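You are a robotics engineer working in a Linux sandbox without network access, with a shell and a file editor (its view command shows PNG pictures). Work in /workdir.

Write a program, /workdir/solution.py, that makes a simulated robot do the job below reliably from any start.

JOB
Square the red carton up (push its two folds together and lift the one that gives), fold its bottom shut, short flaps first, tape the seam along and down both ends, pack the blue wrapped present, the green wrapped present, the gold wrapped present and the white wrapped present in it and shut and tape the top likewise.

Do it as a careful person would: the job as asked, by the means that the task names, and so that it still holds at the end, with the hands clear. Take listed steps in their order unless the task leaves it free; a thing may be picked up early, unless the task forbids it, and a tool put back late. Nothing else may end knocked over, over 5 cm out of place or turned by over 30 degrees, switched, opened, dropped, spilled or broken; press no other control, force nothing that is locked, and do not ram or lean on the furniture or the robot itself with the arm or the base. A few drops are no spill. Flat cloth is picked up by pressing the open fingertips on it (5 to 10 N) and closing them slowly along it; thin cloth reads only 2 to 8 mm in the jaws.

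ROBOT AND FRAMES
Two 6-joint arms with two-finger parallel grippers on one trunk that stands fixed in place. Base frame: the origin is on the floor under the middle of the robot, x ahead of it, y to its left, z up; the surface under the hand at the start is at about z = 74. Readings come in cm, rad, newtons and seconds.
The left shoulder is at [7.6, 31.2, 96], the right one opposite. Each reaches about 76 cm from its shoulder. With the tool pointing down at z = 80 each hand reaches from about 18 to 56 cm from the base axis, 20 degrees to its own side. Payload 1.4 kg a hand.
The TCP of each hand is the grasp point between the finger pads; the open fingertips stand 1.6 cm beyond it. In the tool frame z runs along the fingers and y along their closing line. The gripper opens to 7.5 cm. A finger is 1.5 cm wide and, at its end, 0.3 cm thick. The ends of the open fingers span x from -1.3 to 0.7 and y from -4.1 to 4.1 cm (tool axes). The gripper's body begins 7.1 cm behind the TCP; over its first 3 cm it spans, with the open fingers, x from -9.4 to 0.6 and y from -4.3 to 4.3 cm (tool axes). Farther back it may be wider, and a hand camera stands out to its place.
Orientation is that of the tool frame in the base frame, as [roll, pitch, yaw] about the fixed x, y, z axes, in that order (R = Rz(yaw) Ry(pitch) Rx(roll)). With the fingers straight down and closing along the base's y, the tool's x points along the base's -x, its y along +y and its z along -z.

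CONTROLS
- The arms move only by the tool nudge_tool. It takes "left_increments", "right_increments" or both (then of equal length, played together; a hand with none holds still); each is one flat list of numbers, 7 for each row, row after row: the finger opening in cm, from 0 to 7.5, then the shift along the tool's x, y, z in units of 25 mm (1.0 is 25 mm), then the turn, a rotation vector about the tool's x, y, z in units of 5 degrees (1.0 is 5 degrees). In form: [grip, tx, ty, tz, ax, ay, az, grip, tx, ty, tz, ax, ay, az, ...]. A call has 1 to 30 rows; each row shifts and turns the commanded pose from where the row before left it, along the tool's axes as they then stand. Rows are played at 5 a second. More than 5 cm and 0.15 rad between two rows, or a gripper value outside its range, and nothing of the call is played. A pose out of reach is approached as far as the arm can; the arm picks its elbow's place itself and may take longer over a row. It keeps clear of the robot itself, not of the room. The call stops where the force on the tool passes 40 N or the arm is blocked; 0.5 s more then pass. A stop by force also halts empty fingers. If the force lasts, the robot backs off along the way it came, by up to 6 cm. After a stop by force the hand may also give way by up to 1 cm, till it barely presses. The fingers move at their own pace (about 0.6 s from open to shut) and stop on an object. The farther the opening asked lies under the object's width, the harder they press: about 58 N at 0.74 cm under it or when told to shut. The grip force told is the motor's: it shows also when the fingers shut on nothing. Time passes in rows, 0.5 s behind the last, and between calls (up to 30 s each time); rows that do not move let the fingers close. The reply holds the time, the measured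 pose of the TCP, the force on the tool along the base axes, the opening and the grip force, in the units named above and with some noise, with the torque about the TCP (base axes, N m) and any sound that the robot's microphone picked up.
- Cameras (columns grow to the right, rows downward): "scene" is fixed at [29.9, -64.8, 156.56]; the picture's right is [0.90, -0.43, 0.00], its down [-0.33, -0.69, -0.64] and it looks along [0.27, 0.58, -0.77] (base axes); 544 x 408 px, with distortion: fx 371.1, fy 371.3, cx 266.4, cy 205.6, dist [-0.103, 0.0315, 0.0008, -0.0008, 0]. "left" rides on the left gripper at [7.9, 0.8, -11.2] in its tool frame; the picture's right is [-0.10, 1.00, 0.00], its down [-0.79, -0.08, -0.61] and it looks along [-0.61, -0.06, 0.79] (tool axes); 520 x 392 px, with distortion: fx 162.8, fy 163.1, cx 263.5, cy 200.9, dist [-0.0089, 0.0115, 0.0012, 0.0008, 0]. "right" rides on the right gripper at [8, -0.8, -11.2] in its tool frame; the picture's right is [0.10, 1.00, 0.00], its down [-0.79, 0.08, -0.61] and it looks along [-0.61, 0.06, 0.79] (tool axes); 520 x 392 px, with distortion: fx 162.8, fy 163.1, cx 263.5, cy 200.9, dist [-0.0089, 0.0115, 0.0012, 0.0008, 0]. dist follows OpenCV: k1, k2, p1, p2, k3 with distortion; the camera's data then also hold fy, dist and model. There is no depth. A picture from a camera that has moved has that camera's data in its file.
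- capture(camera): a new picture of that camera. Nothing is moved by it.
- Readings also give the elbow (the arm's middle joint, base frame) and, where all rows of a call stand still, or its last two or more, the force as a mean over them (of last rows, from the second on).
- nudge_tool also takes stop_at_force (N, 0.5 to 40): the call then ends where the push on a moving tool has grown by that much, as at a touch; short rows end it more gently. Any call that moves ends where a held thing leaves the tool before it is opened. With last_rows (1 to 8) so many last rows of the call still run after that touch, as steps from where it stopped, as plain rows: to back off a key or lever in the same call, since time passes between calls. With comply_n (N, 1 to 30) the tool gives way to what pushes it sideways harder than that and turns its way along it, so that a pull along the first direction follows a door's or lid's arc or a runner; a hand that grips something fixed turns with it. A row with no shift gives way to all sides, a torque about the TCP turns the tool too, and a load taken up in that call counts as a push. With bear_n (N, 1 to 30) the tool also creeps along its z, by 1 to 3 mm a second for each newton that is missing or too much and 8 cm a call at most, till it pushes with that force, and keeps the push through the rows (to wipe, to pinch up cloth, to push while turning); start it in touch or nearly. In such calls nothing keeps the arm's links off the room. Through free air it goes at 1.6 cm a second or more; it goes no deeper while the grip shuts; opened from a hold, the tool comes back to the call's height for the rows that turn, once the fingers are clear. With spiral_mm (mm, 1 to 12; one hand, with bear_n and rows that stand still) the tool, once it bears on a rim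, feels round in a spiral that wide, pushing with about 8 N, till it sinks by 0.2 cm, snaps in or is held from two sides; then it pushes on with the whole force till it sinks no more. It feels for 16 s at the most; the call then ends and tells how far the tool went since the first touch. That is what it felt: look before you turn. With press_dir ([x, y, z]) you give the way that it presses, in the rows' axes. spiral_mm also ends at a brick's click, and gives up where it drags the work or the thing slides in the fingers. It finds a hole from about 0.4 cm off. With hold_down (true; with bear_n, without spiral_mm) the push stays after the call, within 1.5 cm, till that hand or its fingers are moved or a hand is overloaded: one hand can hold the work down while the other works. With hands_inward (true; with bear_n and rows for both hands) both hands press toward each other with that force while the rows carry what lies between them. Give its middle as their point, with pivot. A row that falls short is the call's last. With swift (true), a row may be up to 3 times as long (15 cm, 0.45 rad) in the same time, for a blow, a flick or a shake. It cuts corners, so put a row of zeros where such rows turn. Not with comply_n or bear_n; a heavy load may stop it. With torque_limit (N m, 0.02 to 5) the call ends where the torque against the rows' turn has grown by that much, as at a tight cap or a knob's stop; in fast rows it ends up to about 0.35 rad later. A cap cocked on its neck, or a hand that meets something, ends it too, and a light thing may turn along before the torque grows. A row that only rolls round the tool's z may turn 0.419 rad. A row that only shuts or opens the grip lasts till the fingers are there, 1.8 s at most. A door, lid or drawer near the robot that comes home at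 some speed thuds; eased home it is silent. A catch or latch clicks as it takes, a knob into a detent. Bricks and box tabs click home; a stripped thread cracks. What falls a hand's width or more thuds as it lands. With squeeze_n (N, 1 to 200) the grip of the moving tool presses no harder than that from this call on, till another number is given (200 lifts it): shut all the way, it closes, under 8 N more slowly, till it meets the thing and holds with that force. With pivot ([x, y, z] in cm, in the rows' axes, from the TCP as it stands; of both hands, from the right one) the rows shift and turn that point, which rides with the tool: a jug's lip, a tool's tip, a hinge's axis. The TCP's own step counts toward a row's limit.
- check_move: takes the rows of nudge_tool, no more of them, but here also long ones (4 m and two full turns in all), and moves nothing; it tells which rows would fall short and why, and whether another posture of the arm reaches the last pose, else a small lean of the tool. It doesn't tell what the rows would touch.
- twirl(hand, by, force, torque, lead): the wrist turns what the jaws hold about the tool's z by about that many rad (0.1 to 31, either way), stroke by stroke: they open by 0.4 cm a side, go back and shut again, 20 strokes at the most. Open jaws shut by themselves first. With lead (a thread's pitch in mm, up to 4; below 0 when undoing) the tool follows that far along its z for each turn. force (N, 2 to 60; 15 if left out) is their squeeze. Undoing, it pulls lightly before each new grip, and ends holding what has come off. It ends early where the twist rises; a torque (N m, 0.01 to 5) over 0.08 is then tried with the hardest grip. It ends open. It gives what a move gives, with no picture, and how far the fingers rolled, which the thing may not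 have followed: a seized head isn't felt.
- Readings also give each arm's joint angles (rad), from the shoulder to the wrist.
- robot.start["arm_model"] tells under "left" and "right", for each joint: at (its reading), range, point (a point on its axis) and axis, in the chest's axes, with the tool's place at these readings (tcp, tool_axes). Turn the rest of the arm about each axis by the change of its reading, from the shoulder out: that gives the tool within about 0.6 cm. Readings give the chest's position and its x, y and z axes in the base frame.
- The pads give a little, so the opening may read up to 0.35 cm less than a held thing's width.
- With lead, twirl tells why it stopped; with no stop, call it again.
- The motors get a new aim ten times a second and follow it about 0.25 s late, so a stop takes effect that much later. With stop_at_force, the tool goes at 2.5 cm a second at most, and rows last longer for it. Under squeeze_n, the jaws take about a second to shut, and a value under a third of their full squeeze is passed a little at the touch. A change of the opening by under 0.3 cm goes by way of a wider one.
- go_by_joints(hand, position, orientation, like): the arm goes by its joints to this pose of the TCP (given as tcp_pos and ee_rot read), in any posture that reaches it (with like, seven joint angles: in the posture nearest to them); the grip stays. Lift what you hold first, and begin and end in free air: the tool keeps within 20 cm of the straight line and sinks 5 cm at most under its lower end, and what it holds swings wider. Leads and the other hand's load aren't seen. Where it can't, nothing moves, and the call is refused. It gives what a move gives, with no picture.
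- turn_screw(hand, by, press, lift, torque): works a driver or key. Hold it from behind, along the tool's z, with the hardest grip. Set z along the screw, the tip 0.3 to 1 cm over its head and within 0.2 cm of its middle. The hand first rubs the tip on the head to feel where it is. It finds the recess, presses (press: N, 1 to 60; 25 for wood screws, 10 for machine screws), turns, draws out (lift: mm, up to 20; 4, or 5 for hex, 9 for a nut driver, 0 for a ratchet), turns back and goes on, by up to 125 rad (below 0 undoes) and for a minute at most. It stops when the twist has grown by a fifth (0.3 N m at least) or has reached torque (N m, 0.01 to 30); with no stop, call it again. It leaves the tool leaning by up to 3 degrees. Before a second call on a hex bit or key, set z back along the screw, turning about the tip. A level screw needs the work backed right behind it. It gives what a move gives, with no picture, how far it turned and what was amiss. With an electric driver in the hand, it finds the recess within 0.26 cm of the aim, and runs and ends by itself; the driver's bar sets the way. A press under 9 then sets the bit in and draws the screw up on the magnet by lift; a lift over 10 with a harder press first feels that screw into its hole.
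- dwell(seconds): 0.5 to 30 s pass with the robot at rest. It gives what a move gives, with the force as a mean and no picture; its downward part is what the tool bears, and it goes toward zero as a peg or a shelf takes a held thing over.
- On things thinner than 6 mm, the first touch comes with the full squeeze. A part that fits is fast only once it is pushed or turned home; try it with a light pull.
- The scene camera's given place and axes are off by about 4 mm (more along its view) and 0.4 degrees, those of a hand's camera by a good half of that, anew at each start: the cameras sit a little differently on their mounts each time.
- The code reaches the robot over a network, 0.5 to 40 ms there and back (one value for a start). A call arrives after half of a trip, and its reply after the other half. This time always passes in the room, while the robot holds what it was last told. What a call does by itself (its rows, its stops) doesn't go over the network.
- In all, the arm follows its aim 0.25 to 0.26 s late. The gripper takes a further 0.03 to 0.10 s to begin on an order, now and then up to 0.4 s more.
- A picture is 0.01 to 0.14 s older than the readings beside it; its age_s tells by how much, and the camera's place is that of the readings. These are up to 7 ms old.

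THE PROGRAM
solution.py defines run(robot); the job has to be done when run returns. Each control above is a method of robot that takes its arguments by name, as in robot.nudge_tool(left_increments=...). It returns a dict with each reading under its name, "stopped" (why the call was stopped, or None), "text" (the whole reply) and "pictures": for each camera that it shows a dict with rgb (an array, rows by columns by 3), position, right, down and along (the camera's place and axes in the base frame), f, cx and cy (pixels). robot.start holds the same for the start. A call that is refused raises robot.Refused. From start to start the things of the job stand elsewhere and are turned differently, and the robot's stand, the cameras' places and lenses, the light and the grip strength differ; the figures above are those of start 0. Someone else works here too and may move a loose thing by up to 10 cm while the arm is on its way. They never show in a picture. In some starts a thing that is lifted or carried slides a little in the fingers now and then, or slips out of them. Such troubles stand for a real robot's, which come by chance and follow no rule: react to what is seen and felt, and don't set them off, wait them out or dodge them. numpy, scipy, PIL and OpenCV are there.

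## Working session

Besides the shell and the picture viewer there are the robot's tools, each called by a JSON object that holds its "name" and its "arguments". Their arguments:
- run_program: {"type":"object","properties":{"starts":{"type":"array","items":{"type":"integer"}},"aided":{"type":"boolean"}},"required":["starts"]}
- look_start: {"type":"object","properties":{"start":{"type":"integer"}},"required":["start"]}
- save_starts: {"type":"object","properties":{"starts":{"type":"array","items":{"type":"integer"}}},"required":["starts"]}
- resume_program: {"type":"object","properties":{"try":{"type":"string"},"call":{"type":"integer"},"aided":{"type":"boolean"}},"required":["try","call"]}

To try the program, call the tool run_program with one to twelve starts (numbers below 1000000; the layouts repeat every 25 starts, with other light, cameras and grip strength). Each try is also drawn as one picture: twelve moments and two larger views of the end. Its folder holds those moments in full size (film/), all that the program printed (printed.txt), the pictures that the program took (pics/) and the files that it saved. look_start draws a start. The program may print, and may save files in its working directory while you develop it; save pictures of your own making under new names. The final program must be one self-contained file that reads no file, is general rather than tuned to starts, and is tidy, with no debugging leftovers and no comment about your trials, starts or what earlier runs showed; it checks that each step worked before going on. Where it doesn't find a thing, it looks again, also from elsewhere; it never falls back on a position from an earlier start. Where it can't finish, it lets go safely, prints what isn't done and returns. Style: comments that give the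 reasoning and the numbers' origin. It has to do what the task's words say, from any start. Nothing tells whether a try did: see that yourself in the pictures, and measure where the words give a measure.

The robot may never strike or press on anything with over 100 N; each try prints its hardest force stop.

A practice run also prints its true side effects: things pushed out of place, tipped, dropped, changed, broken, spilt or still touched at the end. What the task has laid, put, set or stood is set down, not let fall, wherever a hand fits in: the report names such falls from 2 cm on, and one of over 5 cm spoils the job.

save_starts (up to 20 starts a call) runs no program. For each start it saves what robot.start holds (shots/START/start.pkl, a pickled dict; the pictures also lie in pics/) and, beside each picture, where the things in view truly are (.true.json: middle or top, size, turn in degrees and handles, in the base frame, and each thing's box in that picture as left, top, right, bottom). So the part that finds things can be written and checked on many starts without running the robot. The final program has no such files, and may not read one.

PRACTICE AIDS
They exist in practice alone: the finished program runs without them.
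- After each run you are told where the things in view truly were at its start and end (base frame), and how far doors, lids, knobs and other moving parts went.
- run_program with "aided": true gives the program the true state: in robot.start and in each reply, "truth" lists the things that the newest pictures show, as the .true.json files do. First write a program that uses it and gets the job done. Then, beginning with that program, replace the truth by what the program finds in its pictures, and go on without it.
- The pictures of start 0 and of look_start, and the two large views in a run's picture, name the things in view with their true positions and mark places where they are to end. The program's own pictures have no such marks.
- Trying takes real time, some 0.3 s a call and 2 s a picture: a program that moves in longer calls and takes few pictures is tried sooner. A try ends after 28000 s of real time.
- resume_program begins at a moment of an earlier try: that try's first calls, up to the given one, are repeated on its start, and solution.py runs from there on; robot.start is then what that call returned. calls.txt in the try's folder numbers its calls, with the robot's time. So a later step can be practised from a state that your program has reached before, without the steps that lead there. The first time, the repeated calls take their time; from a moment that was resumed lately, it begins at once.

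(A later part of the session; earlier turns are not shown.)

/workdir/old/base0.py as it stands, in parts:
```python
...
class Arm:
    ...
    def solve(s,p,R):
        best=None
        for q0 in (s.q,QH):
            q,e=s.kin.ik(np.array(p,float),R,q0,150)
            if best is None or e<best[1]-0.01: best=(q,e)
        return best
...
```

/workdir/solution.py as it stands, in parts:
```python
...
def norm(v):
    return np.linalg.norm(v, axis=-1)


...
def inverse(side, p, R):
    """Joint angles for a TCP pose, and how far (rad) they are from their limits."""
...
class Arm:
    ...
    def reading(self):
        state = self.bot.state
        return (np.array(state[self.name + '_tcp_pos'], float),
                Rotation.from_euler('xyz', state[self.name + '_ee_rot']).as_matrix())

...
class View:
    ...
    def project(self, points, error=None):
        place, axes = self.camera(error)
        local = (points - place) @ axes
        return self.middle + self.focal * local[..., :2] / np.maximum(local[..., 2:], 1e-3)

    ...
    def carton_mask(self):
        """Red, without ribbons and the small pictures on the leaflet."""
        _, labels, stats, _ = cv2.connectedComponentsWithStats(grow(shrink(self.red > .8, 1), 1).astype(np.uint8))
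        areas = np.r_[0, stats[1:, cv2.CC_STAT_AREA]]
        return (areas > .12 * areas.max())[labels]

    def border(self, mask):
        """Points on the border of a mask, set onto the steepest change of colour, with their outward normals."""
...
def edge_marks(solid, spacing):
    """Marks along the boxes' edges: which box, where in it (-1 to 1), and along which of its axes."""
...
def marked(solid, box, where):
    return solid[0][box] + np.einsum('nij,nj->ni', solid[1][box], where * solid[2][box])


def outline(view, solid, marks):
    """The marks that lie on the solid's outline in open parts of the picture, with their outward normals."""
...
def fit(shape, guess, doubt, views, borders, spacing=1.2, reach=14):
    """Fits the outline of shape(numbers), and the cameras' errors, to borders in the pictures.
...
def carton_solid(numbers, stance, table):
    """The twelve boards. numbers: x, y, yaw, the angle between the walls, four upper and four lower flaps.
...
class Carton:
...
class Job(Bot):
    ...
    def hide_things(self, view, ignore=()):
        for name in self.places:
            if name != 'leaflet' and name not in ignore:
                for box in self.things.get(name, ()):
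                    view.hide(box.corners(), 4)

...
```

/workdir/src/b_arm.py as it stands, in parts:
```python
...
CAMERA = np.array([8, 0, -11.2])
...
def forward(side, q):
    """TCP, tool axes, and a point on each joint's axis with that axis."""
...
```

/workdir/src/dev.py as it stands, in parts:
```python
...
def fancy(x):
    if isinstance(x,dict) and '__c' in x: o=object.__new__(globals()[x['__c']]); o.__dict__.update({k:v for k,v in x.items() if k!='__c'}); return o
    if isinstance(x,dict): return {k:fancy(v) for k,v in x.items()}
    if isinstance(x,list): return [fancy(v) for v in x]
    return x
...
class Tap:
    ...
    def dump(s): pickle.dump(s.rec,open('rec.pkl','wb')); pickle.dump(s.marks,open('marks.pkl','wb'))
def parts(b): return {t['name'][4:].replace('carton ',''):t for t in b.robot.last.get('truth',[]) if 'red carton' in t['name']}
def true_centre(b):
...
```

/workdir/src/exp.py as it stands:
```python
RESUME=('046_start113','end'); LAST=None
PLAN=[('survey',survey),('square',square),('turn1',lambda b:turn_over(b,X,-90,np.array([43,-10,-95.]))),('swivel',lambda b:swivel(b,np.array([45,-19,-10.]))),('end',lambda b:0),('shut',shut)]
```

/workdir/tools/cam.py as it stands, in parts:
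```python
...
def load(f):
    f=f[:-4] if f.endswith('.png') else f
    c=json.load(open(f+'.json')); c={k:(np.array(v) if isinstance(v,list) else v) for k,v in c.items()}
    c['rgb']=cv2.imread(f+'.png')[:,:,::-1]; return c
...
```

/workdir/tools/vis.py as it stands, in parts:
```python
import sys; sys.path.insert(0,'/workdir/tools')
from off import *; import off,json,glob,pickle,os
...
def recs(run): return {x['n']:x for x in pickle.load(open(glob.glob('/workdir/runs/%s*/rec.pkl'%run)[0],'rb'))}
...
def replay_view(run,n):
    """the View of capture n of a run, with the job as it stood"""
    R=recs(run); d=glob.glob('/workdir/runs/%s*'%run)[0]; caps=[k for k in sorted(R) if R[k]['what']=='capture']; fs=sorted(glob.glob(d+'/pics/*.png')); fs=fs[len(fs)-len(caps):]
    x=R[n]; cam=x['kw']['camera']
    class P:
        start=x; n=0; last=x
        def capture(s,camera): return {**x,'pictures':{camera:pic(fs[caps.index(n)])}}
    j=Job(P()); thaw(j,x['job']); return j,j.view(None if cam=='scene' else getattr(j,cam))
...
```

View /workdir/view/a.jpg

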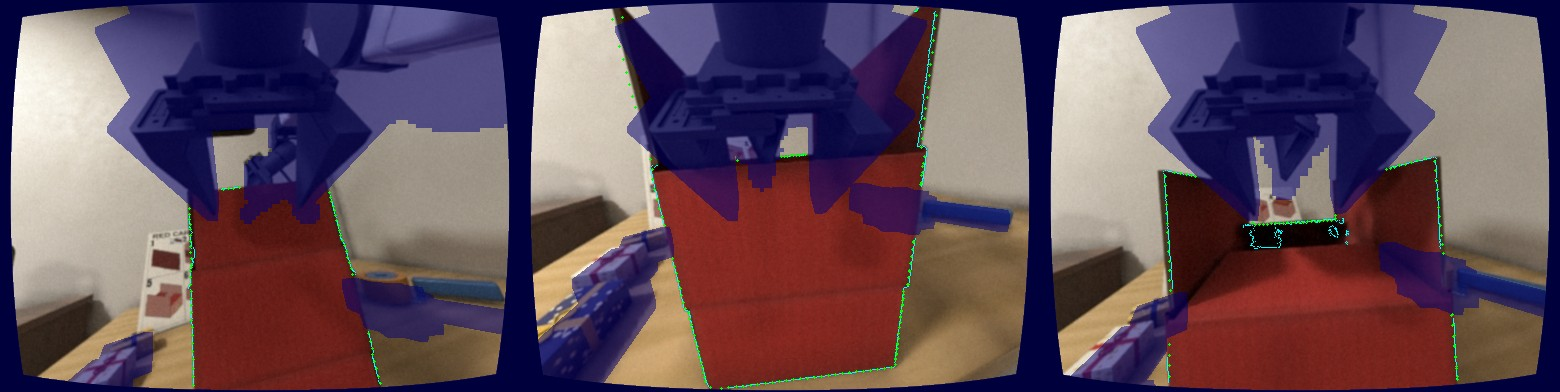

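```bash
cd /workdir && cat tools/off.py; cat > tools/calib.py <<'E'
import sys; sys.path.insert(0,'/workdir/tools')
from vis import *
from scipy.optimize import least_squares
def true_carton(truth,guess):
    P=np.array([t['centre'] for t in truth if 'red carton' in t['name'] and 'inside' not in t['name']])
    if len(P)<4: return None,9
    def res(n):
        c=carton_solid(n,guess.stance,74)[0]; d=P[:,None]-c; return np.r_[d[np.arange(len(P)),norm(d).argmin(1)].ravel(),(n-guess.numbers)*.002]
    r=least_squares(res,guess.numbers); return Carton(r.x,guess.stance,74),abs(r.fun).max()
def info(v,c,b):
    s=c.solid; m=edge_marks(s,1.2); on,nr=outline(v,s,m); sp=marked(s,m[0][on],m[1][on]); px=v.project(sp)
    gap=b[0][cKDTree(np.c_[b[0],28*b[1]]).query(np.c_[px,28*nr])[1]]-px; ok=norm(gap)<2
    J=np.array([((v.project(sp,v.error+.02*e)-px)*nr).sum(-1)/.02 for e in np.eye(6)]).T[ok]
    return J.T@J/4,ok.sum(),len(on)
def collect(run):
    R=recs(run); out=[]
    caps=[k for k in sorted(R) if R[k]['what']=='capture']
    for k in caps:
        cam=R[k]['kw']['camera']
        if cam=='scene' or 'truth' not in R[k]: continue
        later=[q for q in caps if q>k and R[q]['kw']['camera']=='scene']
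        j,v=replay_view(run,k); 
        cands=[j.carton]+([fancy(R[later[0]]['job'])['job']['carton']] if later else [])
        T={t['name']:t for q in range(k-2,k+2) if q in R and R[q]['what']=='capture' for t in R[q].get('truth',[])}
        cs=[true_carton(list(T.values()),g) for g in cands if g is not None]
        if not cs: continue
        c,e=min(cs,key=lambda x:x[1])
        if e>.35: print(run,k,'no truth',e); continue
        j.hide_things(v); b=v.border(v.carton_mask()); v.doubt=np.repeat([1.5,5],3)
        if len(b[0])<20: continue
        fit(lambda n:c.solid,c.numbers,np.zeros(12),[v],[b]); H,ok,n=info(v,c,b)
        a=getattr(j,cam); q=inverse(a.side,*a.reading())[0]; sd=np.sqrt(np.diag(np.linalg.inv(H+np.diag(1/v.doubt**2))))
        print(run,k,cam[0],'%d/%d'%(ok,n),'q',np.degrees(q).round(),'e',v.error.round(1),'sd',sd.round(1))
        if ok>.55*n: out.append(dict(run=run,k=k,side=a.side,q=q,e=v.error,H=H,prior=1/v.doubt**2))
    return out
if __name__=='__main__':
    pickle.dump([x for r in sys.argv[2:] for x in collect(r)],open('/workdir/view/cal_%s.pkl'%sys.argv[1],'wb'))
E
cat src/[a-z]_*.py src/dev.py src/exp.py > solution.py; python3 tools/calib.py 113 045 046 047 048 049 050
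```

```text
import sys,glob; sys.path.insert(0,'/workdir/tools')
G={'__name__':'offline'}
for f in sorted(glob.glob('/workdir/src/[a-z]_*.py'))+['/workdir/src/dev.py']: exec(compile(open(f).read(),f,'exec'),G)
globals().update({k:v for k,v in G.items() if not k.startswith('__')})
045 12 l 107/120 q [34. -5. 89. 71. 97. 14.] e [-0.1 -0.6  0.7 -1.4 -3.1  0.9] sd [0.6 0.4 0.4 0.5 0.7 0.5]
045 13 r 127/142 q [-21. -10.  93.  75.  78. -27.] e [-0.2 -0.5 -0.5 -2.1 -1.1  2.2] sd [0.5 0.6 0.4 1.  0.6 0.3]
045 16 r 54/60 q [-31.  17.  77.  64.  84.  -7.] e [-0.2  0.2 -0.  -2.4 -0.3  1.9] sd [1.3 1.2 1.4 1.6 2.  0.4]
045 19 l 102/111 q [37. 27. 64. 70. 95. 11.] e [-0.  -0.7  0.4 -1.2 -2.9  1.2] sd [0.5 0.3 0.3 0.5 0.7 0.4]
045 22 l 111/131 q [18. 33. 54. 72. 92.  4.] e [ 0.2 -0.3  0.1 -1.  -3.3  0.7] sd [0.5 0.2 1.1 1.1 1.  0.4]
045 25 l 96/119 q [ 34.  -7. 103.  64.  94.   9.] e [-0.  -0.4  0.5 -1.4 -3.2  0.9] sd [0.6 0.4 0.4 0.5 0.7 0.6]
046 29 l 78/93 q [45. 32. 92. 16. 93. -0.] e [ 0.1  1.2 -1.  -0.   2.6 -2.5] sd [0.1 0.1 0.4 0.6 0.6 0.2]
046 30 r 53/62 q [-15.   9. 123.   8.  91.   3.] e [-0.   0.3 -0.4 -0.8  2.5  1.6] sd [0.8 0.3 0.8 0.7 3.5 0.9]
046 34 l 70/82 q [26. 58. 59. 39. 56. 25.] e [ 0.2  1.1 -0.3 -2.2  2.3 -1.6] sd [0.3 0.1 0.4 0.6 0.6 0.4]
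046 35 r 65/86 q [-38.  43.  87.  61.  49. -28.] e [ 0.5  0.4 -0.4  0.7 -1.   2. ] sd [0.2 0.3 0.4 0.5 1.  0.3]
046 39 l 65/73 q [26. 60. 54. 44. 57. 24.] e [ 0.2  1.2 -0.4 -2.5  2.1 -1.1] sd [0.4 0.1 0.4 0.6 0.7 0.4]
046 40 r 60/70 q [-37.  45.  83.  63.  52. -24.] e [ 0.4  0.4 -0.6  0.7 -1.4  2.1] sd [0.3 0.2 0.4 0.5 1.  0.4]
046 60 l 92/122 q [ 37.  -4.  88.  71. 102.  17.] e [-0.2  0.6 -0.2 -1.   3.1 -1.6] sd [0.6 0.5 0.6 0.8 0.8 0.7]
046 61 r 80/104 q [-19.  -9.  91.  76.  80. -23.] e [ 0.1  0.3 -0.5 -0.4  1.   2.1] sd [0.6 0.4 0.5 0.7 0.9 0.7]
046 66 l 34/36 q [ 31.  41. 129. -59.  67. -80.] e [-0.1  1.  -0.6  0.4  1.5 -1.9] sd [0.4 0.2 0.4 1.7 0.8 2. ]
046 67 r 39/46 q [-30.  48. 134. -56.  19.  73.] e [ 0.9  0.6 -0.3 -0.5 -0.9  0.5] sd [0.5 0.1 0.3 1.7 0.5 0.5]
046 74 l 15/23 q [ 13.  49.  73.  61.  22. -64.] e [ 0.9  0.6  0.6 -1.9  0.6 -1.7] sd [0.8 0.6 1.5 3.7 2.  4.3]
046 75 r 42/52 q [-17.  46.  86.  79.  50.  75.] e [ 0.2  0.6  0.1  0.8 -1.3  1.9] sd [0.3 0.1 0.6 0.5 0.5 1.2]
046 80 r 45/90 q [ 25.   3.  89.  65.  58. -50.] e [ 0.1  0.2 -0.8 -1.6 -1.1  1. ] sd [0.1 0.3 0.1 0.7 0.5 0.3]
046 88 r 93/153 q [ 32.  18.  69.  62. 115.  37.] e [ 0.2  0.2 -0.8 -3.2  1.4  1.3] sd [0.4 0.1 0.1 0.4 0.6 0.4]
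047 92 l 74/92 q [ 79.  13. 117.  -8. 158.  30.] e [ 0.5  0.6 -1.6  2.6  0.9 -2.5] sd [0.1 0.2 0.2 0.4 0.6 0.4]
047 93 r 90/118 q [-22. -12.  93.  73.  76. -25.] e [ 0.   0.3 -0.6 -0.3  1.   2.2] sd [0.3 0.4 0.4 0.9 0.5 0.4]
047 99 r 94/126 q [-22. -12.  93.  73.  76. -25.] e [ 0.3  0.5 -0.6 -0.5  1.1  2.3] sd [0.4 0.5 0.5 0.9 0.7 0.4]
047 113 r 63/116 q [ 24. -18. 113.  37. 101.  11.] e [ 0.2 -0.4 -0.7 -2.7  1.5  2.2] sd [0.2 0.2 0.3 0.6 0.8 0.4]
048 91 r 42/121 q [ 12. -19. 115.  39. 104.  18.] e [-1.4  0.2  0.  -4.8  2.1  1.2] sd [0.4 0.3 0.4 1.4 0.7 0.5]
048 99 l 31/39 q [ 72.  23.  94.   7. 131.  24.] e [-0.2  1.1 -1.8  0.3  0.  -2.1] sd [0.6 0.3 0.3 0.6 0.8 3.8]
048 114 no truth 0.909395902315282
049 92 r 46/53 q [ -5.  43.  46.  62.  32. -59.] e [ 4.7 -1.4 -0.4 -1.8 -0.1  5.3] sd [0.3 1.3 0.6 2.6 0.5 2.1]
049 93 l 29/53 q [ 74.  19.  99.   5. 131.  23.] e [-0.7  1.  -2.1  0.4 -0.1  0.4] sd [0.6 0.3 0.3 1.  1.1 3.1]
050 92 r 42/52 q [ -3.  42.  47.  59.  33. -56.] e [ 0.4 -0.2 -0.4 -2.4 -0.2  1.1] sd [0.6 1.5 0.7 4.1 0.7 3.9]
050 93 l 23/31 q [ 79.  30.  84.  23. 153.  43.] e [ 0.1  0.7 -1.8  2.3  1.9 -1.2] sd [0.4 0.6 0.3 0.6 1.1 4.3]
050 102 no truth 3.3062074669438815
050 103 no truth 3.3062074669438815
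050 108 l 25/41 q [ 66.  46.  48.  47. 133.  44.] e [-0.   1.  -1.6  1.5  0.5 -1.2] sd [0.1 0.2 0.2 0.9 0.6 3.4]
```

```bash
cd /workdir && cut -c1-200 runs/045*/log.txt | grep -E 'see|==' ; echo; cut -c1-200 runs/046*/log.txt | grep -E 'see|==' ; head -40 runs/046*/calls.txt | cut -c1-100 | tail -22; ls runs | tr '\n' ' '
```

```text
== probe 0 t0
== survey 8 t4
13 see 42.2,-16.5,74.6/-146 r2 f0,0,0,0 q0.87 80/83 106/120 121/139 l 0.1,0.1,0.1,-2.9,-1.3,1.8 r 0.1,-0.1,0.3,-2.9,0.8,1.3 T -/33 r2  
13 see 42.7,-16.2,74.6/33 r2 f0,0,0,0 q0.91 81/85 113/118 128/141 l 0.1,-0.1,0.4,-1.9,-3.1,0.6 r -0.1,0.0,-0.2,-2.7,-0.7,2.0 T -/33 r2  
16 see 42.7,-16.2,74.6/33 r2 f0,0,0,0 q0.80 28/33 53/58 r -0.1,0.1,-0.1,-2.0,0.2,1.7 T -/33 r2  
19 see 42.7,-16.2,74.6/33 r2 f0,0,0,0 q0.86 28/33 105/111 l 0.2,-0.4,0.2,-1.5,-2.9,0.9 T 42.7,-16.4,74.7/33 r2  
22 see 42.6,-16.2,74.6/33 r2 f0,0,0,0 q0.85 28/32 118/130 l 0.1,-0.2,0.1,-0.9,-3.5,0.5 T 42.7,-16.4,74.7/33 r2  
25 see 42.7,-16.2,74.6/33 r2 f0,0,0,0 q0.81 28/32 100/116 l 0.1,-0.1,0.2,-1.7,-3.2,0.7 T 42.7,-16.4,74.7/33 r2  
== probe 0 t0
== survey 8 t5
13 see 47.5,-22.1,74.6/-84 r2 f0,0,0,0 q0.80 67/116 128/142 164/183 l -0.1,-0.0,-0.1,-1.4,3.1,-1.6 r 0.0,0.0,-0.4,-0.5,1.4,2.2 T 47.6,-21.4,74.7/-84 r2  
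16 see 47.5,-22.1,74.6/-84 r2 f0,0,0,0 q0.72 67/116 93/96 r 0.0,-0.1,-0.2,0.2,2.0,2.5 T 47.6,-21.4,74.7/-84 r2  
19 see 47.4,-22.3,74.6/-84 r2 f0,0,0,0 q0.72 48/98 142/156 l -0.1,0.0,-0.3,-0.9,3.8,-1.0 T 47.6,-21.4,74.7/-84 r2  
22 see 47.4,-22.3,74.6/-84 r2 f0,0,0,0 q0.70 45/76 63/68 l -0.2,-0.0,-0.2,-2.1,3.3,-1.6 T 47.6,-21.4,74.7/-84 r2  
== square 22 t24
30 see 45.3,-23.9,74.6/-101 r2 f0,0,0,0 q0.75 37/68 80/93 57/61 l -0.1,0.2,-0.5,0.7,3.3,-1.3 r 0.0,-0.3,-0.2,-1.3,2.6,2.2 T 45.2,-23.0,74.7/-102 r2  
35 see 45.0,-23.8,74.6/-103 r2 f0,0,0,0 q0.73 34/67 72/82 71/85 l 0.0,0.3,-0.2,-2.0,2.4,-1.5 r 0.3,-0.4,-0.4,0.6,-1.1,2.1 T 45.2,-23.0,74.7/-102 r2  
40 see 45.0,-23.9,74.6/-103 r2 f0,0,0,0 q0.74 33/68 64/75 82/89 l 0.1,0.4,-0.2,-2.2,2.3,-1.0 r 0.1,-0.4,-0.5,0.6,-1.6,1.8 T 45.2,-23.0,74.7/-102 r2  
60 see 46.0,-16.7,82.1/-103 r75 f0,0,0,0 q0.68 75/122 85/104 83/121 l 0.0,0.1,-0.2,-1.2,3.2,-2.0 r 0.0,-0.2,-0.4,-0.7,1.2,1.9 T 46.2,-16.0,82.1/-103 r75  7s

== square 22 t24
30 see 45.3,-23.9,74.6/-101 r2 f0,0,0,0 q0.75 36/68 80/93 57/61 l -0.1,0.2,-0.5,0.7,3.4,-1.4 r 0.0,-0.3,-0.2,-1.2,2.6,2.1 T 45.2,-23.0,74.7/-102 r2  
35 see 44.8,-23.8,74.6/-102 r2 f0,0,0,0 q0.73 34/68 73/81 71/86 l -0.0,0.3,-0.2,-2.1,2.4,-1.9 r 0.0,-0.3,-0.3,0.6,-0.6,1.7 T 45.2,-23.0,74.7/-102 r2  
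40 see 44.9,-23.8,74.6/-102 r2 f0,0,0,0 q0.74 33/68 67/73 64/70 l 0.1,0.5,-0.3,-2.2,2.2,-1.5 r -0.0,-0.4,-0.4,0.6,-1.2,1.7 T 45.2,-23.0,74.7/-102 r2  
61 see 47.1,-15.3,82.3/-100 r92 f0,0,0,0 q0.71 75/123 93/116 82/102 l 0.0,0.1,-0.2,-1.2,3.0,-2.1 r -0.0,-0.2,-0.4,-0.7,1.0,1.9 T 47.2,-14.6,82.3/-100 r92  8s
== turn1 61 t93
67 see 46.9,-15.4,82.3/-101 r93 f0,0,0,0 q0.66 33/71 34/36 40/46 l -0.1,0.2,-0.5,0.9,1.9,-3.1 r 0.1,-0.1,-0.3,-0.9,-0.5,-0.5 T 47.2,-14.6,82.3/-100 r92  
75 see 42.8,-9.9,87.0/-96 r92 f0,0,0,0 q0.74 30/39 16/22 44/51 l 0.2,-0.0,-0.2,-0.3,0.1,-1.5 r -0.2,0.1,-0.1,0.9,-1.2,1.3 T 43.2,-9.4,87.1/-97 r93  
== swivel 75 t134
80 see 42.7,-9.0,87.0/-97 r92 f4,-0,-1,0 q0.71 108/139 50/75 r -0.2,0.0,-0.5,-1.0,0.1,1.4 T 43.2,-9.4,87.1/-97 r93  
88 see 44.3,-18.7,87.1/-9 r93 f-1,-0,1,-0 q0.69 97/135 101/140 r -0.2,0.1,-0.7,-2.9,1.4,1.4 T 44.8,-19.0,87.1/172 r92  2s
== end 88 t159
19 17.2 s capture
20 24.4 s nudge_tool
21 24.4 s capture
22 24.5 s capture
23 30.4 s nudge_tool
24 32.8 s nudge_tool
25 34.3 s nudge_tool
26 37.4 s nudge_tool
27 39.4 s nudge_tool
28 39.4 s capture
29 39.4 s capture
30 39.5 s capture
31 42.3 s nudge_tool
32 45.6 s nudge_tool
33 45.6 s capture
34 45.7 s capture
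35 45.7 s capture
36 47.6 s nudge_tool
37 48.3 s nudge_tool
38 48.3 s capture
39 48.4 s capture
40 48.4 s capture
002_start1 004_start0 005_start0 006_start0 007_start0 008_start21 009_start21 010_start21 011_start21 012_start22 013_start22 014_start22 015_start21 016_start21 017_start21 018_start21 019_start21 020_start21 021_start21 022_start21 023_start21 024_start21 025_start21 026_start21 027_start21 028_start21 029_start21 030_start21 031_start21 032_start21 033_start21 034_start21 035_start21 036_start21 037_start21 038_start21 039_start21 040_start21 041_start12 041_start23 041_start5 042_start12 042_start5 043_start100 043_start101 043_start102 043_start103 043_start104 043_start105 043_start106 043_start107 043_start108 043_start109 043_start110 043_start111 044_start112 044_start113 044_start114 045_start112 045_start113 046_start113 047_start113 048_start113 049_start113 050_start113 
```

```bash
cd /workdir && python3 tools/calib.py 113 045_start113 046 047 048 049 050 >/dev/null; cat > tools/calfit.py <<'E'
import sys; sys.path.insert(0,'/workdir/tools')
from vis import *
D=pickle.load(open('/workdir/view/cal_%s.pkl'%sys.argv[1],'rb'))
def jac(side,q):
    p,R,pts,ax=forward(side,q); return np.vstack([np.cross(ax,p-pts).T*np.pi/180,ax.T]),R,p,pts,ax
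def grav(side,q):
    p,R,pts,ax=forward(side,q)
    ms=[((pts[1]+pts[2])/2,14,1),((pts[2]+pts[3])/2,10,2),(pts[3],3.5,2),(pts[4],3.5,3),(p+R@[-3,0,-10],7,5)]
    return np.array([sum(np.cross(ax[j],c-pts[j])@-Z*m for c,m,k in ms if k>=j) for j in range(6)])/100
for side in (1,-1):
  d=[x for x in D if x['side']==side and (x['run'],x['k']) not in (('049',92),('048',91),('049',93))]
  for model in ('off','off+cam','off+cam+flex','off+cam+flex+sign','off+cam+base','off+cam+scale'):
    A=[];
    for x in d:
        J,R,p,pts,ax=jac(side,x['q']); cols=[J]; pr=[2.]*6
        if 'cam' in model:
            c=R@CAMERA; cols+= [np.vstack([np.cross(R.T,-c).T*np.pi/180,R]),np.vstack([R,0*R])]; pr+=[.25]*3+[.2]*3
        if 'flex' in model: cols.append(J*grav(side,x['q'])); pr+=[.2,.2,.2,1,1,1]
        if 'sign' in model: cols.append(J*np.tanh(grav(side,x['q'])/.1)); pr+=[.5]*6
        if 'scale' in model: cols.append(J*(x['q']-[0,.4,1.5,.5,1.57,0])); pr+=[1]*6
        if 'base' in model: cols.append(np.block([[np.eye(3),np.cross(np.eye(3),p-pts[0]).T*np.pi/180],[np.zeros((3,3)),np.eye(3)]])); pr+=[.3]*3+[.3]*3
        A.append(np.hstack(cols))
    pr=np.array(pr); W=[np.linalg.inv(np.linalg.inv(x['H']+np.diag(x['prior']))+np.diag([.1**2]*3+[.2**2]*3)) for x in d]
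    th=np.linalg.solve(sum(a.T@w@a for a,w in zip(A,W))+np.diag(1/pr**2),sum(a.T@w@x['e'] for a,w,x in zip(A,W,d)))
    chi=[(x['e']-a@th)@w@(x['e']-a@th) for a,w,x in zip(A,W,d)]
    print(side,model,'chi %.0f /%d'%(sum(chi),6*len(d)),th.round(1))
    if model==sys.argv[2]:
        for a,x,c in zip(A,d,chi): print('    ',x['run'][:3],x['k'],x['e'].round(1),(a@th).round(1),'%.0f'%c)
E
python3 tools/calfit.py 113 off+cam
```

```text
1 off chi 227 /102 [-1.8  0.   1.5 -0.1 -3.7 -1.7]
1 off+cam chi 94 /102 [-1.5  0.7  0.4  0.4 -3.2 -1.6  0.5 -0.4 -0.1  0.3  0.4 -0.2]
     045 12 [-0.3  0.6 -0.4 -1.6  2.8 -1.3] [-0.4  0.5 -0.5 -1.5  2.5 -1.5] 1
     045 19 [ 0.   0.9 -0.6 -1.1  3.3 -1.3] [-0.2  0.8 -0.7 -1.3  2.7 -1.5] 1
     045 22 [-0.3  0.7 -0.4 -2.2  2.4 -1.8] [-0.4  0.8 -0.8 -2.1  2.1 -1.5] 4
     045 29 [ 0.1  1.1 -0.9  0.   2.7 -2.4] [-0.   1.2 -1.  -0.4  2.3 -2.1] 3
     045 34 [ 0.2  1.1 -0.3 -2.1  2.3 -1.4] [-0.3  1.3 -0.5 -2.5  1.5 -0.8] 6
     045 39 [ 0.1  1.3 -0.4 -2.5  2.  -0.8] [-0.3  1.3 -0.5 -2.6  1.6 -0.7] 4
     045 59 [-0.1  0.6 -0.1 -1.   3.  -1.6] [-0.4  0.5 -0.6 -1.3  2.7 -1.5] 1
     046 29 [ 0.1  1.2 -1.  -0.   2.6 -2.5] [-0.   1.2 -1.  -0.4  2.3 -2.1] 4
     046 34 [ 0.2  1.1 -0.3 -2.2  2.3 -1.6] [-0.3  1.3 -0.5 -2.5  1.5 -0.8] 6
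     046 39 [ 0.2  1.2 -0.4 -2.5  2.1 -1.1] [-0.3  1.3 -0.5 -2.5  1.6 -0.7] 5
     046 60 [-0.2  0.6 -0.2 -1.   3.1 -1.6] [-0.4  0.5 -0.6 -1.3  2.7 -1.5] 1
     046 66 [-0.1  1.  -0.6  0.4  1.5 -1.9] [-0.1  0.9 -0.6  0.8  1.2 -2.6] 2
     046 74 [ 0.9  0.6  0.6 -1.9  0.6 -1.7] [ 0.5  0.9 -0.2 -3.7  1.2  0.9] 2
     047 92 [ 0.5  0.6 -1.6  2.6  0.9 -2.5] [ 0.3  0.5 -1.5  2.5  1.4 -2.1] 4
     048 99 [-0.2  1.1 -1.8  0.3  0.  -2.1] [ 0.4  0.8 -1.5  1.8  1.4 -2.3] 20
     050 93 [ 0.1  0.7 -1.8  2.3  1.9 -1.2] [ 0.4  0.7 -1.7  2.2  2.1 -1.7] 3
     050 108 [-0.   1.  -1.6  1.5  0.5 -1.2] [ 0.2  0.9 -1.5  1.3  2.4 -1.8] 28
1 off+cam+flex chi 80 /102 [-1.4  0.9 -0.4  0.1 -3.1 -1.5  0.6 -0.3 -0.1  0.3  0.5 -0.2  0.  -0.   0.2  0.7 -0.2 -0.2]
1 off+cam+flex+sign chi 79 /102 [-1.4  0.9 -0.5  0.2 -3.1 -1.5  0.6 -0.3 -0.1  0.3  0.5 -0.2  0.  -0.   0.2  0.8 -0.4 -0.1  0.   0.1 -0.  -0.2  0.  -0.2]
1 off+cam+base chi 62 /102 [-0.9  0.7  0.5  0.8 -3.3 -1.   0.4 -0.3 -0.1  0.2  0.4 -0.3  0.5  0.4 -0.4  0.  -0.6  0. ]
1 off+cam+scale chi 87 /102 [-1.6  0.6  0.6  0.4 -3.3 -1.5  0.5 -0.4 -0.1  0.3  0.5 -0.1  0.3 -0.1  0.1 -0.1  0.1 -0.2]
-1 off chi 241 /96 [ 0.4  1.2 -0.7  0.8 -0.6 -2.2]
-1 off+cam chi 128 /96 [-0.1  1.2 -1.4  1.7 -0.8 -2.6  0.1  0.  -0.1 -0.   0.2  0.7]
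     045 13 [ 0.3  0.1 -1.   0.4  0.9  2.8] [ 0.2  0.3 -0.5 -0.1  1.   2.6] 3
     045 16 [ 0.1  0.4 -0.4  0.5  1.8  2.7] [ 0.3  0.1 -0.8  0.2  1.4  2.6] 16
     045 30 [-0.   0.4 -0.4 -0.9  2.6  1.5] [ 0.5  0.  -0.8 -0.8  1.8  2.4] 5
     045 35 [ 0.6  0.5 -0.5  0.7 -1.1  2.2] [ 0.3  0.5 -0.4  0.6 -0.9  1.8] 7
     045 40 [ 0.3  0.5 -0.7  0.8 -1.7  2. ] [ 0.2  0.5 -0.4  0.7 -0.8  1.8] 7
     045 60 [ 0.2  0.3 -0.3 -0.6  1.2  2.1] [ 0.2  0.2 -0.5 -0.1  1.1  2.6] 3
     046 30 [-0.   0.3 -0.4 -0.8  2.5  1.6] [ 0.5  0.  -0.8 -0.8  1.8  2.4] 4
     046 35 [ 0.5  0.4 -0.4  0.7 -1.   2. ] [ 0.2  0.5 -0.4  0.6 -0.9  1.8] 4
     046 40 [ 0.4  0.4 -0.6  0.7 -1.4  2.1] [ 0.2  0.5 -0.5  0.7 -0.8  1.8] 7
     046 61 [ 0.1  0.3 -0.5 -0.4  1.   2.1] [ 0.2  0.2 -0.5 -0.1  1.1  2.6] 2
     046 67 [ 0.9  0.6 -0.3 -0.5 -0.9  0.5] [ 0.6  0.3 -0.5 -0.8 -0.7  1.1] 18
     046 75 [ 0.2  0.6  0.1  0.8 -1.3  1.9] [ 0.1  0.5 -0.3  1.6 -0.7  1.3] 4
     046 88 [ 0.2  0.2 -0.8 -3.2  1.4  1.3] [ 0.3  0.  -0.9 -2.   1.9  2.3] 36
     047 93 [ 0.   0.3 -0.6 -0.3  1.   2.2] [ 0.3  0.3 -0.5 -0.2  1.   2.5] 2
     047 99 [ 0.3  0.5 -0.6 -0.5  1.1  2.3] [ 0.3  0.3 -0.5 -0.2  1.   2.5] 1
     050 92 [ 0.4 -0.2 -0.4 -2.4 -0.2  1.1] [ 0.1  0.6 -0.6 -0.2 -0.8  1.4] 9
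-1 off+cam+flex chi 90 /96 [ 0.3  1.3 -1.5  1.  -0.2 -2.2 -0.1 -0.1 -0.1  0.   0.1  0.5  0.  -0.   0.1  0.7 -1.9 -0.2]
-1 off+cam+flex+sign chi 77 /96 [ 0.5  1.5 -1.5  0.7  0.1 -2.1 -0.1  0.  -0.   0.1  0.   0.3  0.  -0.   0.1  0.1  0.2 -0.2  0.   0.1 -0.1  0.2 -0.9 -0.2]
-1 off+cam+base chi 72 /96 [-0.1  0.9 -0.1  1.3 -0.3 -2.6 -0.   0.  -0.   0.  -0.   0.1  0.6  0.2 -0.4 -0.1 -0.8 -0. ]
-1 off+cam+scale chi 83 /96 [ 0.2  1.8 -1.8  1.6 -0.3 -2.2  0.  -0.3 -0.   0.2  0.   0.3 -0.7 -1.2 -0.2 -0.2  0.5  0.2]
```

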